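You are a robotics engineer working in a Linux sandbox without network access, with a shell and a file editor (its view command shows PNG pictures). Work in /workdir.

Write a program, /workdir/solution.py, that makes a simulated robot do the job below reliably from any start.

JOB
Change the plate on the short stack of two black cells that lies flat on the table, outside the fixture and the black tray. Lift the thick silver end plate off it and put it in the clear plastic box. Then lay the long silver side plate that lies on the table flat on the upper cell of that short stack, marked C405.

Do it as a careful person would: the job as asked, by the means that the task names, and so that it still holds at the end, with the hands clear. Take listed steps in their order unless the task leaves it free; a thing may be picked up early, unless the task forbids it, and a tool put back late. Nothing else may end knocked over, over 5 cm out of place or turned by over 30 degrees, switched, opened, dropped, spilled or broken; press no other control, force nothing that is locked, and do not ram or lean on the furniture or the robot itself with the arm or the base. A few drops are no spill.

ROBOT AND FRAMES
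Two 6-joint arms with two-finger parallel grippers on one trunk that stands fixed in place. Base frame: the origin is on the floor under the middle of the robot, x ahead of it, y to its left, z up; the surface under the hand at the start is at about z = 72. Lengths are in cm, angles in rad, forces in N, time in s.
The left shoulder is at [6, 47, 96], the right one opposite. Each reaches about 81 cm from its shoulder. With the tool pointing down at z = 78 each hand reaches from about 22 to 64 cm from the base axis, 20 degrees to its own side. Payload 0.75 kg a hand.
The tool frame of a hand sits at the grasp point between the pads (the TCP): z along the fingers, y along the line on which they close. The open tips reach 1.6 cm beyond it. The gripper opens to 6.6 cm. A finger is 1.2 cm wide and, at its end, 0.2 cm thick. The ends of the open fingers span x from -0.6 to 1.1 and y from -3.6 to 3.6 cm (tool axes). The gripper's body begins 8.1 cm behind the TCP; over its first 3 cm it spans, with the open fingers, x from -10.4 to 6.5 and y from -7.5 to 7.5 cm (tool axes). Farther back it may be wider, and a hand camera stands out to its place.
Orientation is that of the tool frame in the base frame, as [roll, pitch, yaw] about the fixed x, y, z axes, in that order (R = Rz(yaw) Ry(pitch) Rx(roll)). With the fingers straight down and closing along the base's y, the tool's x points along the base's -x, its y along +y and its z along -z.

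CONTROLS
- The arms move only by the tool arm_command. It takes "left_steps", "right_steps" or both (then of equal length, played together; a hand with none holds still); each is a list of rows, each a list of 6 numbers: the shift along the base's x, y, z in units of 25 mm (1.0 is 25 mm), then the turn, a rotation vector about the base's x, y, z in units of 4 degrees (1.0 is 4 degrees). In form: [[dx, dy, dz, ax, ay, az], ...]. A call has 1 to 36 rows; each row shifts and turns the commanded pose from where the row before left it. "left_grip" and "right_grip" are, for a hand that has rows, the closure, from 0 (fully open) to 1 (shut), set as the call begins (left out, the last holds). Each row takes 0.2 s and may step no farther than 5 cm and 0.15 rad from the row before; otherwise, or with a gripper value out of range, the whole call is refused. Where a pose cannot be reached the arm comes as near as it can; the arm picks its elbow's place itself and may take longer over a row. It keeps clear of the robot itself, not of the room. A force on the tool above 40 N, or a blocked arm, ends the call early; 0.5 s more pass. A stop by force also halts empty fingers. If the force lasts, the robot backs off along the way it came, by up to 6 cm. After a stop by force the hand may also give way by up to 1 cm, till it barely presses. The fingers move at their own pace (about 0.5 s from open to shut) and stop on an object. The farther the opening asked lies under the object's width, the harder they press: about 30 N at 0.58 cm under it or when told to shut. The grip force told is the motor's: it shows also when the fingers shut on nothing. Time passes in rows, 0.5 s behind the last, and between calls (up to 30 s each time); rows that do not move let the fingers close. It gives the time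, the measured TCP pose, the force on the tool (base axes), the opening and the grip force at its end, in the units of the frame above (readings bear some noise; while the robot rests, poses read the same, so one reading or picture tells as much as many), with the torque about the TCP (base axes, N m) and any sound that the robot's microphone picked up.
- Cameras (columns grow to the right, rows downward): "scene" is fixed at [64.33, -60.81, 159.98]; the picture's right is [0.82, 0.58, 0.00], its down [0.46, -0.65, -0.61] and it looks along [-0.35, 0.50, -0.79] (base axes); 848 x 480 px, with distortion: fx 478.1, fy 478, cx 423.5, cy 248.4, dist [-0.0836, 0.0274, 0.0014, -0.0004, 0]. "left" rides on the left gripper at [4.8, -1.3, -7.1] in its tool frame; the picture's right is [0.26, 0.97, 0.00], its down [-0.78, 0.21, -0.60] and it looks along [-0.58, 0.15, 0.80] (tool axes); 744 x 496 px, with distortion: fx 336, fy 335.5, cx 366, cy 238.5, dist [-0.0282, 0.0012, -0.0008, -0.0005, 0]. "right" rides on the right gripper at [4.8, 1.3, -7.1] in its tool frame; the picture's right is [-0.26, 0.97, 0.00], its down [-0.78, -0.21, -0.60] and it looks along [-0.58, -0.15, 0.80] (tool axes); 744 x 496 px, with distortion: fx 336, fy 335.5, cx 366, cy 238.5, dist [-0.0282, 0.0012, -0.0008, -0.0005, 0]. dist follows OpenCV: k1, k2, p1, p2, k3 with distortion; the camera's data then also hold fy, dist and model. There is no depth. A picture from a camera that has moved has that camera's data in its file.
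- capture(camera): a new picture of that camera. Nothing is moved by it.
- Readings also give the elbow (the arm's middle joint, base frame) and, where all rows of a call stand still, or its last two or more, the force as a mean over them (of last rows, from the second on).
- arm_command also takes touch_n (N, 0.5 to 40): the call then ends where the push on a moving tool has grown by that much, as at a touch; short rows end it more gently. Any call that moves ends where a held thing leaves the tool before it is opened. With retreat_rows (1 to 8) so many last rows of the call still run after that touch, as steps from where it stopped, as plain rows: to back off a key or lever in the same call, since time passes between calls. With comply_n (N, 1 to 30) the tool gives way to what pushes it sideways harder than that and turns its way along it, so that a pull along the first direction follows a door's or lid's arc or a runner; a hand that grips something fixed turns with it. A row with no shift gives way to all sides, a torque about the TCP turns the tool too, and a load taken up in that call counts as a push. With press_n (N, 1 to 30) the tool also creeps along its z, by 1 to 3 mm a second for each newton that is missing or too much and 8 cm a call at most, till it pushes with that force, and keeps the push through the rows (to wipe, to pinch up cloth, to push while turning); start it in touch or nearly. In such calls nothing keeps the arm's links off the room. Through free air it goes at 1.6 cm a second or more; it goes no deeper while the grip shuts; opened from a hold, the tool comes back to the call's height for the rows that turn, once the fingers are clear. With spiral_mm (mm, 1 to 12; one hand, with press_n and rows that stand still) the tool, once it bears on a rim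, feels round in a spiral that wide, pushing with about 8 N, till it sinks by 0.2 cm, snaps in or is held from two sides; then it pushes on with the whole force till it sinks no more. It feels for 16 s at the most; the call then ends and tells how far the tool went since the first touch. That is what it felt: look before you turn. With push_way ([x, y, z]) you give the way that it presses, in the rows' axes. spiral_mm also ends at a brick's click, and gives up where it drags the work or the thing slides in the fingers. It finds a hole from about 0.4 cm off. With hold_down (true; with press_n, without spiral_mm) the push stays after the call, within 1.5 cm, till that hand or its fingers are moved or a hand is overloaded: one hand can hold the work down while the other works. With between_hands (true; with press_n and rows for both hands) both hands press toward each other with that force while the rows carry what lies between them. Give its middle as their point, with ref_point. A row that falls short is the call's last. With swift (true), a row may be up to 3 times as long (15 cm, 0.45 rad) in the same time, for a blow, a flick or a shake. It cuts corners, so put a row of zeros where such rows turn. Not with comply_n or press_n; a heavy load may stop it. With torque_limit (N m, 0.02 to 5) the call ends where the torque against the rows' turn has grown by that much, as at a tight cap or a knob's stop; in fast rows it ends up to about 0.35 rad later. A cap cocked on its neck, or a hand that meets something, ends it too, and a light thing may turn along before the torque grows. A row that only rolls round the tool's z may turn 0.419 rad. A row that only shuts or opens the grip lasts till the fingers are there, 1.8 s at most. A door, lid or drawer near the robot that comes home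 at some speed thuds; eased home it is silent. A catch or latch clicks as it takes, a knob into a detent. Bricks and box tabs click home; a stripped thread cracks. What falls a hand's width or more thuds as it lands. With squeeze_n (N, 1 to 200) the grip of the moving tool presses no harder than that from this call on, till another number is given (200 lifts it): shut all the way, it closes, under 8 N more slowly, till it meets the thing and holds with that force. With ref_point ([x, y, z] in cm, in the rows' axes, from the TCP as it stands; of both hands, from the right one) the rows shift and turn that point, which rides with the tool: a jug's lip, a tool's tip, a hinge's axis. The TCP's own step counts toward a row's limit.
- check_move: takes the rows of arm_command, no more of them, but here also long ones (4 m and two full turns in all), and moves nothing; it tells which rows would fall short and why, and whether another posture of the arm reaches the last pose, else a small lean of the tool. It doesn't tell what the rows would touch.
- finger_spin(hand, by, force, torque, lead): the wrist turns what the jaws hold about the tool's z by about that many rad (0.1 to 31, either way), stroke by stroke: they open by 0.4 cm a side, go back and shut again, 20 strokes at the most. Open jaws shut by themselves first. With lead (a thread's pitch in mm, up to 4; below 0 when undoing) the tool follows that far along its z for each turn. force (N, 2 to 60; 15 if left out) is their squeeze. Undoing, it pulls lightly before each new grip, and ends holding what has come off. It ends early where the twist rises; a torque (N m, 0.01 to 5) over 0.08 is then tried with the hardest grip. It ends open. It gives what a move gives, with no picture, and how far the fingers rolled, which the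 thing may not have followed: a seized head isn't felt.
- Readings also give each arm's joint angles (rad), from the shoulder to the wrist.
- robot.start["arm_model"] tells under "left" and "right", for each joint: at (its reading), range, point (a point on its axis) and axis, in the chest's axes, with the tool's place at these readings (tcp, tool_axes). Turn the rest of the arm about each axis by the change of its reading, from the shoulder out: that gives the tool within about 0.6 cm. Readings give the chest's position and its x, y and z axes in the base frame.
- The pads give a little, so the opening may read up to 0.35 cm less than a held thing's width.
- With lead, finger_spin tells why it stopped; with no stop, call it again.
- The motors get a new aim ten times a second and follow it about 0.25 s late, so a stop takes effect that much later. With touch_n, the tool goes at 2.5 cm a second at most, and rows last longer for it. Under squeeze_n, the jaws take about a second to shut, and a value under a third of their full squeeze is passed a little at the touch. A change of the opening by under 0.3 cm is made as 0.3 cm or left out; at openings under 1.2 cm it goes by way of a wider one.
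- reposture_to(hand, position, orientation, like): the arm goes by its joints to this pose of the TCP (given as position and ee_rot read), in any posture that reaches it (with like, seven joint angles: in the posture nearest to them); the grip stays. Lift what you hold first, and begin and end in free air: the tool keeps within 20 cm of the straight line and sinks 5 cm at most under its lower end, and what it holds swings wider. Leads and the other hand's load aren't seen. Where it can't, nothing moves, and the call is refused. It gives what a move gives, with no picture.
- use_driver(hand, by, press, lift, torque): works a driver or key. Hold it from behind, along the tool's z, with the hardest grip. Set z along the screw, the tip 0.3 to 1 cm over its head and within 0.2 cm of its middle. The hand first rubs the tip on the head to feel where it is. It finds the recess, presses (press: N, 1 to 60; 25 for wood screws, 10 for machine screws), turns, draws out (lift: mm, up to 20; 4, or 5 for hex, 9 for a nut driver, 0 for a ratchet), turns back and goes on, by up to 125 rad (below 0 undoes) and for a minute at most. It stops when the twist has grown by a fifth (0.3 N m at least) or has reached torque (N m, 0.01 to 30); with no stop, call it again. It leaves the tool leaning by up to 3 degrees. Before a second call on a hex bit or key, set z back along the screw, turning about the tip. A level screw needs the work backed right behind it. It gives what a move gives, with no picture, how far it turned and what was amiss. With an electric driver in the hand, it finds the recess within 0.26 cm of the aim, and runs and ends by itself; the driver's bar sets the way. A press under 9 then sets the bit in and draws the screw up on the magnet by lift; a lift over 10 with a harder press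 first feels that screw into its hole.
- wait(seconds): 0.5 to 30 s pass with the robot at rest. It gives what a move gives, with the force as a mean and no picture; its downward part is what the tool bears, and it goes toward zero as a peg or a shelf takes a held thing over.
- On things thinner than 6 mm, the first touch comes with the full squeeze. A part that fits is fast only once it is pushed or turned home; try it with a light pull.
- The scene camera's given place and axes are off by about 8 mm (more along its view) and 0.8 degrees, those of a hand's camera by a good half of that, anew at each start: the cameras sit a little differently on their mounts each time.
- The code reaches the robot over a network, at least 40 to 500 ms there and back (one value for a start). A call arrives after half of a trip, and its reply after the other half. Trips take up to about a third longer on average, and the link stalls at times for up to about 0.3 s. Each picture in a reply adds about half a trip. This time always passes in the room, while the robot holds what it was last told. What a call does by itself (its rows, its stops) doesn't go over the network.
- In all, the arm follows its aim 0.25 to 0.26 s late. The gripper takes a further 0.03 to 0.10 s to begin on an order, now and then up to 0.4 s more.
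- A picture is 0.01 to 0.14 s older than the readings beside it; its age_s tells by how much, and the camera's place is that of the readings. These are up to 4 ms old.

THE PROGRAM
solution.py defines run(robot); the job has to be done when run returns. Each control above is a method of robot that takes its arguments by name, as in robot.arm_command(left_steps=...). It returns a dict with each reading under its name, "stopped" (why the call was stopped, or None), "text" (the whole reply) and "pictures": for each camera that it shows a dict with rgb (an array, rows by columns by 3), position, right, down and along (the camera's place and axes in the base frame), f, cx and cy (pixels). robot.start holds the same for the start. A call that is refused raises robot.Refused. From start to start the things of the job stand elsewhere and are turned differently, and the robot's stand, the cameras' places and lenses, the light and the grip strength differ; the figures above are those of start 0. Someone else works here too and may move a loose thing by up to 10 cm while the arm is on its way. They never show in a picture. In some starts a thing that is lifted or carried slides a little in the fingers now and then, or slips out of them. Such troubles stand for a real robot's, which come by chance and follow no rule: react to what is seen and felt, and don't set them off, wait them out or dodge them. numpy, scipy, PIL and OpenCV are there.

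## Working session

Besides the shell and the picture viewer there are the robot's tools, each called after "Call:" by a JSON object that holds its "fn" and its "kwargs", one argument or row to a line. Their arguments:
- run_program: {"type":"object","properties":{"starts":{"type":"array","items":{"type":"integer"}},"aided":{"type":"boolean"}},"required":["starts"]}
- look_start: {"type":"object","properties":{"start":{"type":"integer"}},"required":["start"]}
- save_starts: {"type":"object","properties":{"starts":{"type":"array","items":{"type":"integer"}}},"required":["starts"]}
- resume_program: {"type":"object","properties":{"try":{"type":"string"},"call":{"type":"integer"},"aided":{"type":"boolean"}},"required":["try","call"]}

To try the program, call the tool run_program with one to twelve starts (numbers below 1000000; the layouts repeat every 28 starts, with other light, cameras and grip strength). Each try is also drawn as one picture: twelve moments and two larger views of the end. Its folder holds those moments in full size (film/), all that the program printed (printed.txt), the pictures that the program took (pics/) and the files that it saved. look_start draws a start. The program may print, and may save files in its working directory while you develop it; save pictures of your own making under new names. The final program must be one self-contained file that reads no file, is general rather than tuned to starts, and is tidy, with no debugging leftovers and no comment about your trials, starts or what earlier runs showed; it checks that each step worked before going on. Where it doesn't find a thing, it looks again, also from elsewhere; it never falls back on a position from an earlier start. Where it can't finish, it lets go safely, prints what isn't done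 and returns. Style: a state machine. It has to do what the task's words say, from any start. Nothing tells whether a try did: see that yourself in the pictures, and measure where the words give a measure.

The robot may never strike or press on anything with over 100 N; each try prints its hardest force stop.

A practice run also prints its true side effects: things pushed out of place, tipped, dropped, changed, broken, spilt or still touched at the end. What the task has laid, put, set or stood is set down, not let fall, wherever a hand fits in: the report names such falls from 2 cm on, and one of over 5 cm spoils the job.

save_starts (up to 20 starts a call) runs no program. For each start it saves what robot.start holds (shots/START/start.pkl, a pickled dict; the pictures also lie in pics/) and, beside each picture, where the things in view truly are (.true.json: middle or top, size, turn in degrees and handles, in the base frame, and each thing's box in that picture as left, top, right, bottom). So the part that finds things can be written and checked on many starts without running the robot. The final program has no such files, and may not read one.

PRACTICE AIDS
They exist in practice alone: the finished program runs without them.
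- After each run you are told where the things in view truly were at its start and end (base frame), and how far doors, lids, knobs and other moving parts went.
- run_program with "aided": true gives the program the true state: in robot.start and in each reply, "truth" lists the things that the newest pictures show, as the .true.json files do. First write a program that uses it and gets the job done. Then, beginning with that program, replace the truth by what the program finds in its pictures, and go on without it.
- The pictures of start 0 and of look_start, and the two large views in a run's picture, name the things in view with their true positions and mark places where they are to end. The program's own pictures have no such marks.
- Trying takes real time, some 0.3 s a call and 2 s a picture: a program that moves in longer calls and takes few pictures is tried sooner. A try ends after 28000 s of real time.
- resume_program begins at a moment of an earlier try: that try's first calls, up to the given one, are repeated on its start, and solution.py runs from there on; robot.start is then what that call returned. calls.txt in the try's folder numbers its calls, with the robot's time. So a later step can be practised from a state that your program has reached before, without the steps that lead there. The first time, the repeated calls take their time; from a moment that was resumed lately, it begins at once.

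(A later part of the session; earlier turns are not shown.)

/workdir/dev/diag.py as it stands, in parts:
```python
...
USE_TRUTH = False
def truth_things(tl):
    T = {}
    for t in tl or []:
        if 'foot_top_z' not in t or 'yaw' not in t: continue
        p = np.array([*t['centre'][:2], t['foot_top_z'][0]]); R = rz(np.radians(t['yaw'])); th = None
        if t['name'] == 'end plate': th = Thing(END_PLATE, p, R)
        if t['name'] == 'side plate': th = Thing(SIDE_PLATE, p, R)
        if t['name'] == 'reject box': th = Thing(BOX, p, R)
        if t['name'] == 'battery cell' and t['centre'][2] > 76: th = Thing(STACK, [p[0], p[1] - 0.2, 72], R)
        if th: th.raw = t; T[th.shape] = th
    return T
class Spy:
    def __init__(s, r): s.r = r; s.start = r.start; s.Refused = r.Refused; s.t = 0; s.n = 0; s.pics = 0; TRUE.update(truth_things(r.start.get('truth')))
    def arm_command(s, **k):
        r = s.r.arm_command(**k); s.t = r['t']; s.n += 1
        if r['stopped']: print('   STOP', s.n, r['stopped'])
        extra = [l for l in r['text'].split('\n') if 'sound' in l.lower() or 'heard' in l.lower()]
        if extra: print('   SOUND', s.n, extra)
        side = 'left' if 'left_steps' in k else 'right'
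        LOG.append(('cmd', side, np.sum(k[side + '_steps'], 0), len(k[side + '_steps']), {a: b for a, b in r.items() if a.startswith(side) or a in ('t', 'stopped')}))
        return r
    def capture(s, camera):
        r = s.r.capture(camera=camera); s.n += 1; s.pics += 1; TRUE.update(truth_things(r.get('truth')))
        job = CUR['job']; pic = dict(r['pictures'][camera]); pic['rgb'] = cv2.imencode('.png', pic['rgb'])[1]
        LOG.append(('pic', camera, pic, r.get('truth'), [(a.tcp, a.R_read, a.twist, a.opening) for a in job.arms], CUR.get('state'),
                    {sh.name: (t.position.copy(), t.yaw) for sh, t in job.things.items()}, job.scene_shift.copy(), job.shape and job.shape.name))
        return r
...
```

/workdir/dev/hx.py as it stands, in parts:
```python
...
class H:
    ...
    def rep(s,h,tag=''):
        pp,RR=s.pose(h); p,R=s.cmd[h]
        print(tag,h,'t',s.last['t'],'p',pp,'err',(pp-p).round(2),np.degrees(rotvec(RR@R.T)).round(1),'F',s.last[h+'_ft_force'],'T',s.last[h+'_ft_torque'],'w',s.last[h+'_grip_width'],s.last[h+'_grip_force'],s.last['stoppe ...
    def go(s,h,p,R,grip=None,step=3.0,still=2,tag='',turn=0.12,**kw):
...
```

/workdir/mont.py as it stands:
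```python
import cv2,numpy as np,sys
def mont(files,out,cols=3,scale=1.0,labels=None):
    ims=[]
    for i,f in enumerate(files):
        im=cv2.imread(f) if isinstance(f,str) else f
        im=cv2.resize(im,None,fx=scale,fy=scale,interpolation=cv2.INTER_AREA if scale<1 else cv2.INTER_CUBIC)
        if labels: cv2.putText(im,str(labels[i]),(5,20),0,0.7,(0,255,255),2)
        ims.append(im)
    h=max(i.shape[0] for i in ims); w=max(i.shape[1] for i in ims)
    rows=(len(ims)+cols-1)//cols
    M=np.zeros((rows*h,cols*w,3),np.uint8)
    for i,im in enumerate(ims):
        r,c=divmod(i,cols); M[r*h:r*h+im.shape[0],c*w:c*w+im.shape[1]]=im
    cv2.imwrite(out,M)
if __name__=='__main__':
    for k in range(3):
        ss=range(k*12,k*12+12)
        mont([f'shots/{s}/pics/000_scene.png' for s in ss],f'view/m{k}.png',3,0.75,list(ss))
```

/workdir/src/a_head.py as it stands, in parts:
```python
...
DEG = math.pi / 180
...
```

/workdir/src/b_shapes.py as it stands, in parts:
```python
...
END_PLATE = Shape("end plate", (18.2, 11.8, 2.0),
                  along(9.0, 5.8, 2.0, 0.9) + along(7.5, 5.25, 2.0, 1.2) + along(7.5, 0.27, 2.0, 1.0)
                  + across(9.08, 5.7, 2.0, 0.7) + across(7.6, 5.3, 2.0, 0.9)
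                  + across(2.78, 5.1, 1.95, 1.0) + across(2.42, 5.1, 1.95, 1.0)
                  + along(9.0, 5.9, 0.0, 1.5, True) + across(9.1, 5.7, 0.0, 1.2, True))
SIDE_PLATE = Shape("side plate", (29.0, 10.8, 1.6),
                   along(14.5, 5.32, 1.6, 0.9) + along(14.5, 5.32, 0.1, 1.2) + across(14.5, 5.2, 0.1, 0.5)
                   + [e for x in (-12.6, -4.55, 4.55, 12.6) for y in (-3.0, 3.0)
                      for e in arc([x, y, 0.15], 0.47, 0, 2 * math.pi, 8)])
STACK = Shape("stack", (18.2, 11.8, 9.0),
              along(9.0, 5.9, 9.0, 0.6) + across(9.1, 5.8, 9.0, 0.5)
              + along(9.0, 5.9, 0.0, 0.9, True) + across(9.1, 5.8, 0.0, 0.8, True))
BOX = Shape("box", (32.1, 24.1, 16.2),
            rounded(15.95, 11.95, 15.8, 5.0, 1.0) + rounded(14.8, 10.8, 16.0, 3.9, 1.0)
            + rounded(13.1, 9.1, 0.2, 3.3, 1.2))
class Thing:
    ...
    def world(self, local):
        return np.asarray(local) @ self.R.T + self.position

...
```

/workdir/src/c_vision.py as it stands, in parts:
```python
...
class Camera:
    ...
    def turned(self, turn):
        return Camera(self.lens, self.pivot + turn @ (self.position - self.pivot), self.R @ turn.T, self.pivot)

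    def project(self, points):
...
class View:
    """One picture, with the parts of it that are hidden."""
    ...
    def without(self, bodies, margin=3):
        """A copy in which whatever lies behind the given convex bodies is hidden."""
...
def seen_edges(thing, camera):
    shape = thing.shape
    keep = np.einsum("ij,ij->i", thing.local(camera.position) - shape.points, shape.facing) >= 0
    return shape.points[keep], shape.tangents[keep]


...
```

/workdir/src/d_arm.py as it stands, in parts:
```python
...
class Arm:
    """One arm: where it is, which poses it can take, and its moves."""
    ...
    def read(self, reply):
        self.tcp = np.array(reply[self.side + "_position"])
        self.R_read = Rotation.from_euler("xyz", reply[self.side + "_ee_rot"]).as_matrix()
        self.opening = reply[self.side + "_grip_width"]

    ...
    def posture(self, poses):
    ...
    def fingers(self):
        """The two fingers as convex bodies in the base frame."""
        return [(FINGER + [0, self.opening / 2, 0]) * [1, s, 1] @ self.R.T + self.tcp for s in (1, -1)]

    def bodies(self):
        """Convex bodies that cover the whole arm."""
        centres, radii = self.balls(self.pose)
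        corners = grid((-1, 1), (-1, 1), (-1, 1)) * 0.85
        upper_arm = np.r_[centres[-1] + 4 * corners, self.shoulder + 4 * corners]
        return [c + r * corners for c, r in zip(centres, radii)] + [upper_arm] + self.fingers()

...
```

```bash
cd /workdir && head -90 runs/008_start11/printed.txt
```

```text
[survey] call 0 t 0
    fit#1 end plate q0.56 err [ 0.16 -0.11  0.  ] 0.2 tilt[0. 0.]
    fit#1 box q0.41 err [ 0.35 -0.75  0.  ] 0.8 tilt[0. 0.]
    fit#2 box q0.56 err [-0.35 -1.02  0.  ] -6.8 tilt[ 0.8 -0.6]
    fit#2 side plate q0.58 err [ 0.18 -0.55  0.  ] 0.4 tilt[-0.  0.]
    fit#2 stack q0.71 err [ 0.27 -0.84  0.  ] 0.3 tilt[0. 0.]
    button [46.22 47.07 80.  ]
[choose] call 13 t 32
    plan right c0.3 final=True grip [0.4 0.  0.5] pick [49.96 -2.71 81.5 ] [90.2 30.   0. ] place [ 35.43 -30.13  72.75] [-16.8  30.    0. ] reach [55.98 28.31]
[approach] call 13 t 32
    fit#4 end plate q0.41 err [-0.41  0.03  0.  ] -4.1 tilt[ 6.5 -1.3]
    fit#4 end plate q0.29 err [ 1.7  51.92 -9.  ] 79.9 tilt[ 1.8 -2.9]
Setback: the end plate isn't where it was.
[recover] call 18 t 45
[survey] call 18 t 45
    fit#5 end plate q0.56 err [ 0.16 -0.12  0.  ] 0.2 tilt[0. 0.]
    fit#5 box q0.41 err [ 0.35 -0.74  0.  ] 0.9 tilt[ 0. -0.]
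    fit#5 box q0.41 err [ 0.36 -0.7   0.  ] 0.9 tilt[ 0. -0.]
    fit#6 box q0.55 err [ 0.54 -1.14  0.  ] -6.8 tilt[ 0.5 -2.2]
    fit#6 side plate q0.57 err [ 0.17 -0.56  0.  ] 0.4 tilt[-0.  0.]
    fit#6 stack q0.71 err [ 0.26 -0.89  0.  ] 0.3 tilt[0. 0.]
    button [46.22 47.07 80.  ]
[choose] call 25 t 61
    plan right c0.3 final=True grip [0.4 0.  0.5] pick [49.95 -2.72 81.5 ] [90.2 30.   0. ] place [ 36.32 -30.25  72.75] [-16.8  30.    0. ] reach [55.96 28.87]
[approach] call 25 t 61
    fit#7 end plate q0.49 err [-0.87 -1.47  0.  ] -5.6 tilt[2. 1.]
    inspect err [-1.11 -1.57  0.  ] 0.2 twist [-3.8 -1.9 -4.5]
    fit#8 end plate q0.57 err [0.18 0.1  0.  ] 0.3 tilt[ 0. -0.]
    anchor [-1.29 -1.67  0.  ] {'end plate': 'err [-1.11 -1.57  0.  ] 0.2', 'box': 'err [ 0.54 -1.14  0.  ] -6.8', 'side plate': 'err [-1.12 -2.23  0.  ] 0.4', 'stack': 'err [-39.03  19.24   0.  ] 89.3'}
    plan right c0.0 final=True grip [0.4 0.  0.5] pick [48.68 -4.17 81.5 ] [90.2 20.   0. ] place [ 35.55 -30.02  72.75] [163.2  20.    0. ] reach [55.87 37.59]
[grasp] call 29 t 69
    fit#9 end plate q0.38 err [-0.41 -1.12  0.  ] -0.7 tilt[-0.2  1.9]
    inspect err [-0.41 -1.12  0.  ] -0.7 twist [-5.6 -1.7 -3.9]
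    lowered: off [0.18 0.19 0.17] [ 0.1  0.7 -0.5]
    tip in part [ 0.54 -0.23  0.67]
    shut 0.7
[carry] call 38 t 80
   STOP 43 stopped in row 4 (right hand): the force on the tool passed its limit at 40 N (the readings are from after the stop); the commanded pose is now the measured one
   STOP 44 stopped in row 6 (right hand): the force on the tool passed its limit at 40 N (the readings are from after the stop); the commanded pose is now the measured one
   STOP 45 stopped in row 6 (right hand): the force on the tool passed its limit at 40 N (the readings are from after the stop); the commanded pose is now the measured one
Setback: the right arm was stopped: stopped in row 6 (right hand): the force on the tool passed its limit at 40 N (the readings are from after the stop); the commanded pose is now the measured one.
[recover] call 45 t 90
[survey] call 49 t 95
    fit#10 end plate q0.54 err [-1.08 -1.92  0.  ] -0.2 tilt[0. 0.]
    fit#10 box q0.40 err [-0.96 -2.53  0.  ] 0.7 tilt[ 0. -0.]
    fit#10 box q0.40 err [-0.98 -2.6   0.  ] 0.6 tilt[ 0. -0.]
    fit#11 box q0.53 err [-0.41 -0.24  0.  ] -4.2 tilt[-4.5 -1.7]
    fit#11 side plate q0.56 err [-1.11 -2.22  0.  ] 0.4 tilt[-0.  0.]
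    fit#11 stack q0.72 err [-1.04 -2.57  0.  ] 0.5 tilt[-0. -0.]
    button [46.22 47.07 80.  ]
[choose] call 55 t 108
    plan right c0.0 final=True grip [0.4 0.  0.5] pick [46.42 -7.12 81.5 ] [90.8 10.   0. ] place [ 35.37 -29.34  72.75] [-14.2  10.    0. ] reach [54.32 34.27]
[approach] call 55 t 108
    fit#12 end plate q0.50 err [-1.37 -0.11  0.  ] -2.8 tilt[1.3 1.2]
    inspect err [-1.6  -0.12  0.  ] -0.2 twist [-7.2 -3.  -6.3]
    plan right c0.0 final=True grip [0.4 0.  0.5] pick [45.9  -5.32 81.5 ] [90.8 10.   0. ] place [ 35.37 -29.34  72.75] [-14.2  10.    0. ] reach [55.25 35.01]
[grasp] call 58 t 115
    fit#13 end plate q0.43 err [-0.81 -0.5   0.  ] -0.3 tilt[-0.7 -0.4]
    inspect err [-0.81 -0.5   0.  ] -0.3 twist [-6.8 -2.3 -6.4]
    lowered: off [0.07 0.14 0.16] [-0.   0.3 -0.4]
    tip in part [-0.05 -0.74  0.66]
    shut 0.7
[carry] call 67 t 126
   STOP 70 stopped in row 8 (right hand): the force on the tool passed its limit at 40 N (the readings are from after the stop); the commanded pose is now the measured one
   STOP 71 stopped in row 7 (right hand): the force on the tool passed its limit at 40 N (the readings are from after the stop); the commanded pose is now the measured one
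[set_down] call 77 t 150
    held: centre off [-0.21  0.35 -0.23] yaw off -0.2 tilt 5 w 0.58
   STOP 84 stopped in row 1 (right hand): the force on the tool passed its limit at 40 N (the readings are from after the stop); the commanded pose is now the measured one
    lowered: off [0.86 0.43 0.18] [-0.2  1.9  1.7]
[survey] call 89 t 163
    fit#15 end plate q0.48 err [-0.9  -2.28 -0.15] 0.6 tilt[ 0. -0.]
    fit#15 box q0.42 err [-0.68 -1.34  0.  ] -0.2 tilt[-0.  0.]
    fit#15 side plate q0.56 err [-1.11 -2.21  0.  ] 0.4 tilt[-0.  0.]
    fit#15 stack q0.73 err [-1.03 -2.5   0.  ] 0.2 tilt[0. 0.]
    button [46.22 47.07 80.  ]
[choose] call 92 t 171
    plan left c3.1 final=False grip [-0.4  -5.3   0.15] pick [37.73 21.1  72.15] [-48.6   0.    0. ] place [37.19 26.49 72.15] [-75.   0.   0.] reach [41.92 38.08]
[approach] call 92 t 171
    fit#16 side plate q0.33 err [ 4.79 -5.7   0.  ] -6.0 tilt[-0.3 -3.9]
    fit#16 side plate q0.22 err [ 28.   -37.91   0.  ] -1.1 tilt[-2.1 -1. ]
Setback: the side plate isn't where it was.
[recover] call 95 t 179
[survey] call 95 t 179
    fit#17 end plate q0.49 err [-0.9  -2.29 -0.15] 0.6 tilt[0. 0.]
    fit#17 box q0.42 err [-0.69 -1.36  0.  ] -0.3 tilt[-0. -0.]
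    fit#17 side plate q0.56 err [-1.12 -2.23  0.  ] 0.4 tilt[-0.  0.]
    fit#17 stack q0.73 err [-1.05 -2.55  0.  ] 0.3 tilt[0. 0.]
    button [46.22 47.07 80.  ]
[choose] call 99 t 188
    plan left c3.1 final=False grip [-0.4  -5.3   0.15] pick [37.72 21.07 72.15] [-48.6   0.    0. ] place [37.18 26.43 72.15] [-75.   0.   0.] reach [41.93 38.1 ]
```

View /workdir/runs/008_start11/film.png

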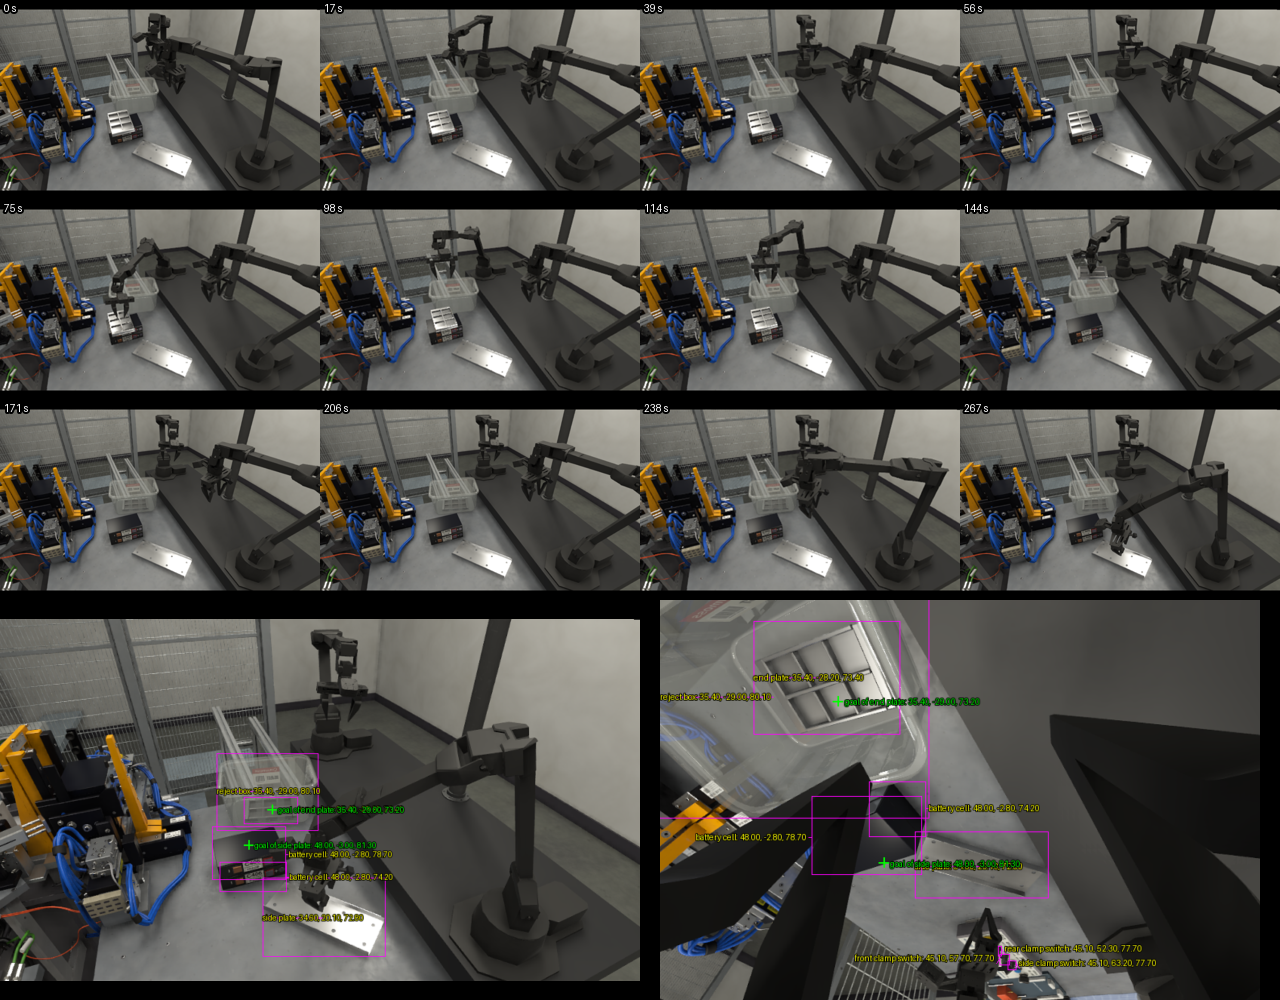

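```bash
cd /workdir && cat > dev/rp.py <<'EOF'
import sys,json,time,pickle,glob; sys.path.insert(0,'/workdir')
for f in sorted(glob.glob('/workdir/src/*.py')): exec(compile(open(f).read(),f,'exec'))
from mont import mont
np.set_printoptions(suppress=True,precision=2,linewidth=220)
_s=open('/workdir/dev/diag.py').read(); exec(_s[_s.index('def truth_things'):_s.index('class Spy')])
class Fake:
    def __init__(s,start): s.start=start
def load(run):
    _,start,L=pickle.load(open(glob.glob(f'/workdir/runs/{run}*/log.pkl')[0] if '/' not in run else run,'rb')); return start,L
def pics(run):
    start,L=load(run); out=[]; T=truth_things(start.get('truth'))
    for e in L:
        if e[0]!='pic': continue
        _,cam,pic,truth,arms,state,things,shift,shape=e[:9]
        pic=dict(pic); T=dict(T); T.update(truth_things(truth))
        A=[Arm(Fake(start),s) for s in('left','right')]
        for a,(tcp,R,tw,o) in zip(A,[x[:4] for x in arms]): a.tcp,a.R_read,a.twist,a.opening=tcp,R,tw,o
        out.append(dict(cam=cam,pic=pic,T=T,arms=A,state=state,things=things,shift=shift,shape=shape,arm=A[cam=='right'],n=len(out)+1,run=run))
    return out
def picture(p):
    pic=dict(p['pic']); pic['rgb']=cv2.imdecode(pic['rgb'],1); return pic
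def view_of(p,twist=True,margin=14):
    pic=picture(p)
    if p['cam']=='scene': return View(pic).without([b for a in p['arms'] for b in a.bodies()],4)
    a=p['arm']; v=View(pic,a.tcp)
    if not twist: a.twist=np.eye(3)
    v.camera=v.camera.turned(a.R@a.R_read.T); return v.without(a.fingers(),margin)
def draw(view,items,scale=1):
    im=view.rgb[...,::-1].copy(); im[view.free==0]=im[view.free==0]//4*3+np.array([50,0,0],np.uint8)
    im=cv2.resize(im,None,fx=scale,fy=scale,interpolation=cv2.INTER_CUBIC)
    for th,cam,col in items:
        P,_=seen_edges(th,cam)
        for u in cam.project(th.world(P)):
            if abs(u).max()<5000: cv2.circle(im,tuple(np.round((u+0.5)*scale-0.5).astype(int)),1,col,-1)
    return im
SH={s.name:s for s in(END_PLATE,SIDE_PLATE,BOX,STACK)}
def cmds(run,a=0,b=999):
    start,L=load(run); A={s:Arm(Fake(start),s) for s in('left','right')}
    for i,e in enumerate(L):
        if e[0]=='cmd' and a<=i+1<=b:
            s=e[1]; r=e[4]; arm=A[s]; arm.read(r); p=arm.pose; P=arm.posture(p)
            print(i+1,s[0],e[3],'d',e[2][:3]*2.5,'p',p[:3],(p[3:]/DEG).round(0),'reach %.1f bend %.0f'%(P.reach,P.wrist_bend/DEG),'F',r[s+'_ft_force'],'w',r[s+'_grip_width'],(r['stopped'] or '')[:22])
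EOF
cat > dev/a1.py <<'EOF'
exec(open('/workdir/dev/rp.py').read())
cmds('008',29,90)
P=pics('008'); ims=[]
for n in(4,7,9,12,13,16):
    p=P[n-1]; v=view_of(p); sh=SH[p['shape']]
    ims.append(draw(v,[(p['T'][sh],v.camera,(0,255,0))]))
mont(ims,'view/a.png',2,1.2)
EOF
python3 dev/a1.py
```

```text
30 r 4 d [-1.04  3.   -5.85] p [48.71 -4.14 85.53] [86. 19. -2.] reach 56.3 bend 64 F [-18.7, -17.3, -1.5] w 6.61 
32 r 4 d [0. 0. 0.] p [48.75 -4.12 85.54] [86. 19. -3.] reach 56.3 bend 64 F [-16.8, -14.6, 0.7] w 3.29 
33 r 1 d [ 0.7   0.36 -1.43] p [49.32 -3.96 84.1 ] [85. 18. -4.] reach 56.5 bend 62 F [-17.6, -16.6, 1.0] w 3.29 
34 r 1 d [ 0.16  0.17 -1.59] p [49.77 -3.54 82.84] [85. 19. -5.] reach 56.5 bend 60 F [-2.1, -3.1, 4.6] w 3.29 
35 r 1 d [-0.27 -0.23 -0.7 ] p [49.53 -3.72 82.07] [85. 19. -4.] reach 56.2 bend 58 F [4.9, 4.5, 5.0] w 3.29 
36 r 1 d [-0.04 -0.05 -0.7 ] p [49.54 -3.7  81.68] [85. 19. -5.] reach 56.1 bend 58 F [-4.7, -3.9, 5.8] w 3.29 
37 r 1 d [-0.04 -0.07 -0.7 ] p [49.66 -3.6  81.68] [85. 19. -5.] reach 56.1 bend 57 F [9.8, 7.9, 14.0] w 3.35 
38 r 4 d [0. 0. 0.] p [49.62 -3.58 81.53] [85. 19. -4.] reach 56.1 bend 57 F [-13.1, -12.4, 6.6] w 0.7 
39 r 2 d [0.   0.03 1.5 ] p [49.16 -3.97 81.69] [85. 17. -3.] reach 56.4 bend 61 F [-18.3, -17.4, -0.2] w 0.67 
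40 r 2 d [0.42 0.36 1.35] p [49.22 -3.91 81.87] [86. 17. -3.] reach 56.6 bend 61 F [-15.4, -13.6, -3.0] w 0.63 
41 r 2 d [0.38 0.29 1.17] p [49.52 -3.66 82.19] [86. 18. -4.] reach 56.7 bend 61 F [-11.4, -10.9, -6.0] w 0.58 
42 r 1 d [0.09 0.06 0.85] p [49.69 -3.63 82.31] [86. 18. -4.] reach 56.7 bend 61 F [-0.2, -1.9, -8.6] w 0.58 
43 r 10 d [-2.07 -3.96 12.72] p [49.28 -4.32 82.07] [85. 17. -2.] reach 56.6 bend 63 F [-8.4, -6.5, 0.5] w 0.58 stopped in row 4 (righ
44 r 10 d [-1.72 -3.3  12.97] p [48.16 -5.53 81.86] [85. 14.  0.] reach 56.2 bend 65 F [-16.9, -14.4, -1.8] w 0.59 stopped in row 6 (righ
45 r 10 d [-0.67 -2.16 13.2 ] p [47.59 -6.3  81.79] [84. 13.  1.] reach 55.8 bend 65 F [0.9, -0.2, 2.0] w 0.58 stopped in row 6 (righ
46 r 4 d [0. 0. 0.] p [47.71 -6.19 81.81] [84. 14.  1.] reach 55.8 bend 65 F [-1.8, -2.7, 0.5] w 1.98 
47 r 2 d [0. 0. 4.] p [47.42 -6.32 83.83] [84. 13.  2.] reach 56.4 bend 70 F [0.0, -0.8, -8.8] w 1.98 
48 r 1 d [0.25 0.1  1.99] p [47.78 -6.15 85.8 ] [84. 13.  1.] reach 56.7 bend 71 F [-0.3, -1.7, -9.1] w 1.98 
49 r 4 d [0. 0. 0.] p [47.83 -6.11 86.11] [84. 14.  1.] reach 56.7 bend 71 F [12.9, 10.7, -3.4] w 6.59 
50 r 9 d [-4.59 -4.05 17.9 ] p [ 44.    -9.42 104.25] [85. 14.  0.] reach 58.3 bend 95 F [0.4, 0.2, -7.9] w 6.59 
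51 r 16 d [-30.83 -14.2   -0.42] p [ 12.87 -23.96 106.44] [72. -0. -7.] reach 40.7 bend 94 F [3.6, 12.3, 4.8] w 6.59 
53 r 13 d [12.96 -9.01 -0.24] p [ 24.71 -33.22 106.61] [ 24. -13.  -7.] reach 42.9 bend 106 F [-8.9, -5.9, -9.1] w 6.59 
54 r 4 d [ 4.17 -1.51 -7.58] p [ 28.87 -34.56  99.53] [ 24. -13.  -6.] reach 40.1 bend 92 F [0.6, 0.7, 5.7] w 6.59 
56 r 18 d [12.53 19.39  0.35] p [ 42.5  -15.57  98.68] [86.  8. -5.] reach 51.5 bend 77 F [-11.1, -10.6, -4.8] w 6.59 
57 r 5 d [ 4.05  4.37 -7.15] p [ 46.41 -11.33  91.49] [87.  8. -4.] reach 53.9 bend 72 F [-15.1, -14.5, -1.7] w 6.59 
59 r 4 d [-0.43  5.94 -5.97] p [45.93 -5.43 85.38] [85.  8. -6.] reach 55.7 bend 68 F [-15.3, -17.3, 0.0] w 6.59 
61 r 4 d [0. 0. 0.] p [45.99 -5.39 85.38] [85.  7. -7.] reach 55.8 bend 68 F [-13.7, -15.3, 1.2] w 3.29 
62 r 1 d [ 0.81 -0.4  -1.24] p [46.6  -5.74 84.14] [84.  8. -6.] reach 55.8 bend 67 F [-16.3, -16.6, 0.6] w 3.29 
63 r 1 d [ 0.17 -0.04 -1.61] p [47.18 -5.46 83.05] [84.  9. -6.] reach 55.8 bend 65 F [2.8, 3.3, 5.5] w 3.29 
64 r 1 d [-0.4  -0.28 -0.71] p [46.84 -5.95 82.2 ] [84.  8. -6.] reach 55.4 bend 64 F [4.5, 3.3, 4.9] w 3.29 
65 r 1 d [-0.07  0.18 -0.7 ] p [46.75 -5.76 81.7 ] [84.  8. -6.] reach 55.4 bend 63 F [0.3, 0.1, 7.0] w 3.29 
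66 r 1 d [ 0.03 -0.01 -0.7 ] p [46.84 -5.63 81.69] [84.  8. -6.] reach 55.4 bend 63 F [2.5, 2.4, 12.5] w 3.31 
67 r 4 d [0. 0. 0.] p [46.89 -5.66 81.57] [84.  8. -6.] reach 55.4 bend 63 F [-9.2, -10.5, 8.7] w 0.7 
68 r 2 d [0.   0.01 1.5 ] p [46.57 -5.97 81.59] [84.  7. -5.] reach 55.6 bend 65 F [-14.1, -15.0, -1.8] w 0.68 
69 r 2 d [0.29 0.29 1.5 ] p [46.72 -5.69 82.5 ] [84.  7. -5.] reach 56.0 bend 67 F [-18.4, -19.5, -5.1] w 0.58 
70 r 10 d [-5.03  2.52 12.59] p [43.17 -4.59 84.65] [84.  3. -2.] reach 56.8 bend 76 F [3.9, 4.4, 0.8] w 0.58 stopped in row 8 (righ
71 r 8 d [-1.57  1.3  10.49] p [41.66 -4.42 85.14] [84.  1. -1.] reach 56.9 bend 79 F [4.5, 5.4, -0.2] w 0.58 stopped in row 7 (righ
72 r 8 d [-0.11  1.08 10.03] p [41.79 -3.39 91.74] [84.  5. -4.] reach 57.4 bend 82 F [0.1, 1.0, -14.1] w 0.58 
73 r 3 d [-0.14  0.17  3.37] p [41.81 -2.97 94.94] [84.  8. -6.] reach 57.6 bend 83 F [2.2, 2.3, -14.0] w 0.58 
74 r 36 d [ -5.46 -26.5    0.13] p [ 35.74 -28.49  97.97] [-16.  10. -11.] reach 43.1 bend 81 F [13.2, 12.1, -4.4] w 0.58 
75 r 4 d [-0.29 -0.71  0.  ] p [ 35.39 -29.13  98.03] [-19.  10. -11.] reach 42.7 bend 81 F [13.7, 10.9, -4.8] w 0.58 
76 r 3 d [-0.09 -0.44 -2.96] p [ 35.14 -29.72  95.2 ] [-22.   8.  -6.] reach 40.2 bend 73 F [13.8, 9.7, -3.2] w 0.58 
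77 r 13 d [  0.13   0.32 -18.42] p [ 35.21 -29.52  77.95] [-21.   9.  -4.] reach 34.0 bend 39 F [2.9, 1.2, 2.0] w 0.58 
79 r 2 d [ 0.12  0.15 -2.51] p [ 34.72 -29.72  75.33] [-21.   8.  -6.] reach 34.2 bend 37 F [-10.1, -6.4, 1.1] w 0.58 
80 r 2 d [ 0.55  0.32 -1.55] p [ 35.31 -29.38  73.79] [-20.   8.  -6.] reach 34.9 bend 35 F [-9.2, -5.7, 4.6] w 0.58 
81 r 1 d [-0.04 -0.03 -0.7 ] p [ 35.72 -29.13  73.31] [-21.   9.  -5.] reach 34.9 bend 33 F [-1.4, -1.4, 5.7] w 0.63 
82 r 1 d [-0.42 -0.26 -0.71] p [ 35.72 -29.19  73.1 ] [-21.   9.  -5.] reach 34.8 bend 33 F [0.1, 0.4, 16.6] w 0.67 
83 r 1 d [ 0.   0.  -0.7] p [ 35.88 -29.13  72.97] [-21.   9.  -5.] reach 34.8 bend 32 F [-5.0, -2.4, 28.6] w 0.65 
84 r 1 d [ 0.   0.  -0.7] p [ 36.03 -29.    72.95] [-21.  10.  -4.] reach 34.8 bend 31 F [-0.5, 1.8, 0.5] w 0.65 stopped in row 1 (righ
85 r 1 d [-0.13 -0.12 -0.68] p [ 36.14 -28.97  72.96] [-21.  10.  -4.] reach 34.8 bend 31 F [-3.1, -3.0, 12.4] w 0.65 
86 r 4 d [0. 0. 0.] p [ 36.2  -29.1   73.02] [-21.  10.  -4.] reach 34.8 bend 31 F [-6.7, -4.7, 13.9] w 1.93 
87 r 2 d [0. 0. 4.] p [ 35.58 -29.38  75.51] [-21.   9.  -6.] reach 34.8 bend 37 F [2.7, 2.7, -9.3] w 2.03 
88 r 1 d [0.57 0.25 1.52] p [ 35.98 -29.1   76.94] [-20.   9.  -5.] reach 34.8 bend 38 F [2.7, 3.0, -8.2] w 2.03 
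89 r 4 d [0. 0. 0.] p [ 36.11 -29.08  77.1 ] [-20.  10.  -4.] reach 34.9 bend 38 F [5.1, 3.4, -6.3] w 6.61 
90 r 12 d [-4.    0.   26.93] p [ 32.97 -28.72 103.85] [-21.  10.  -4.] reach 43.7 bend 87 F [1.3, -0.9, -9.0] w 6.61 
```

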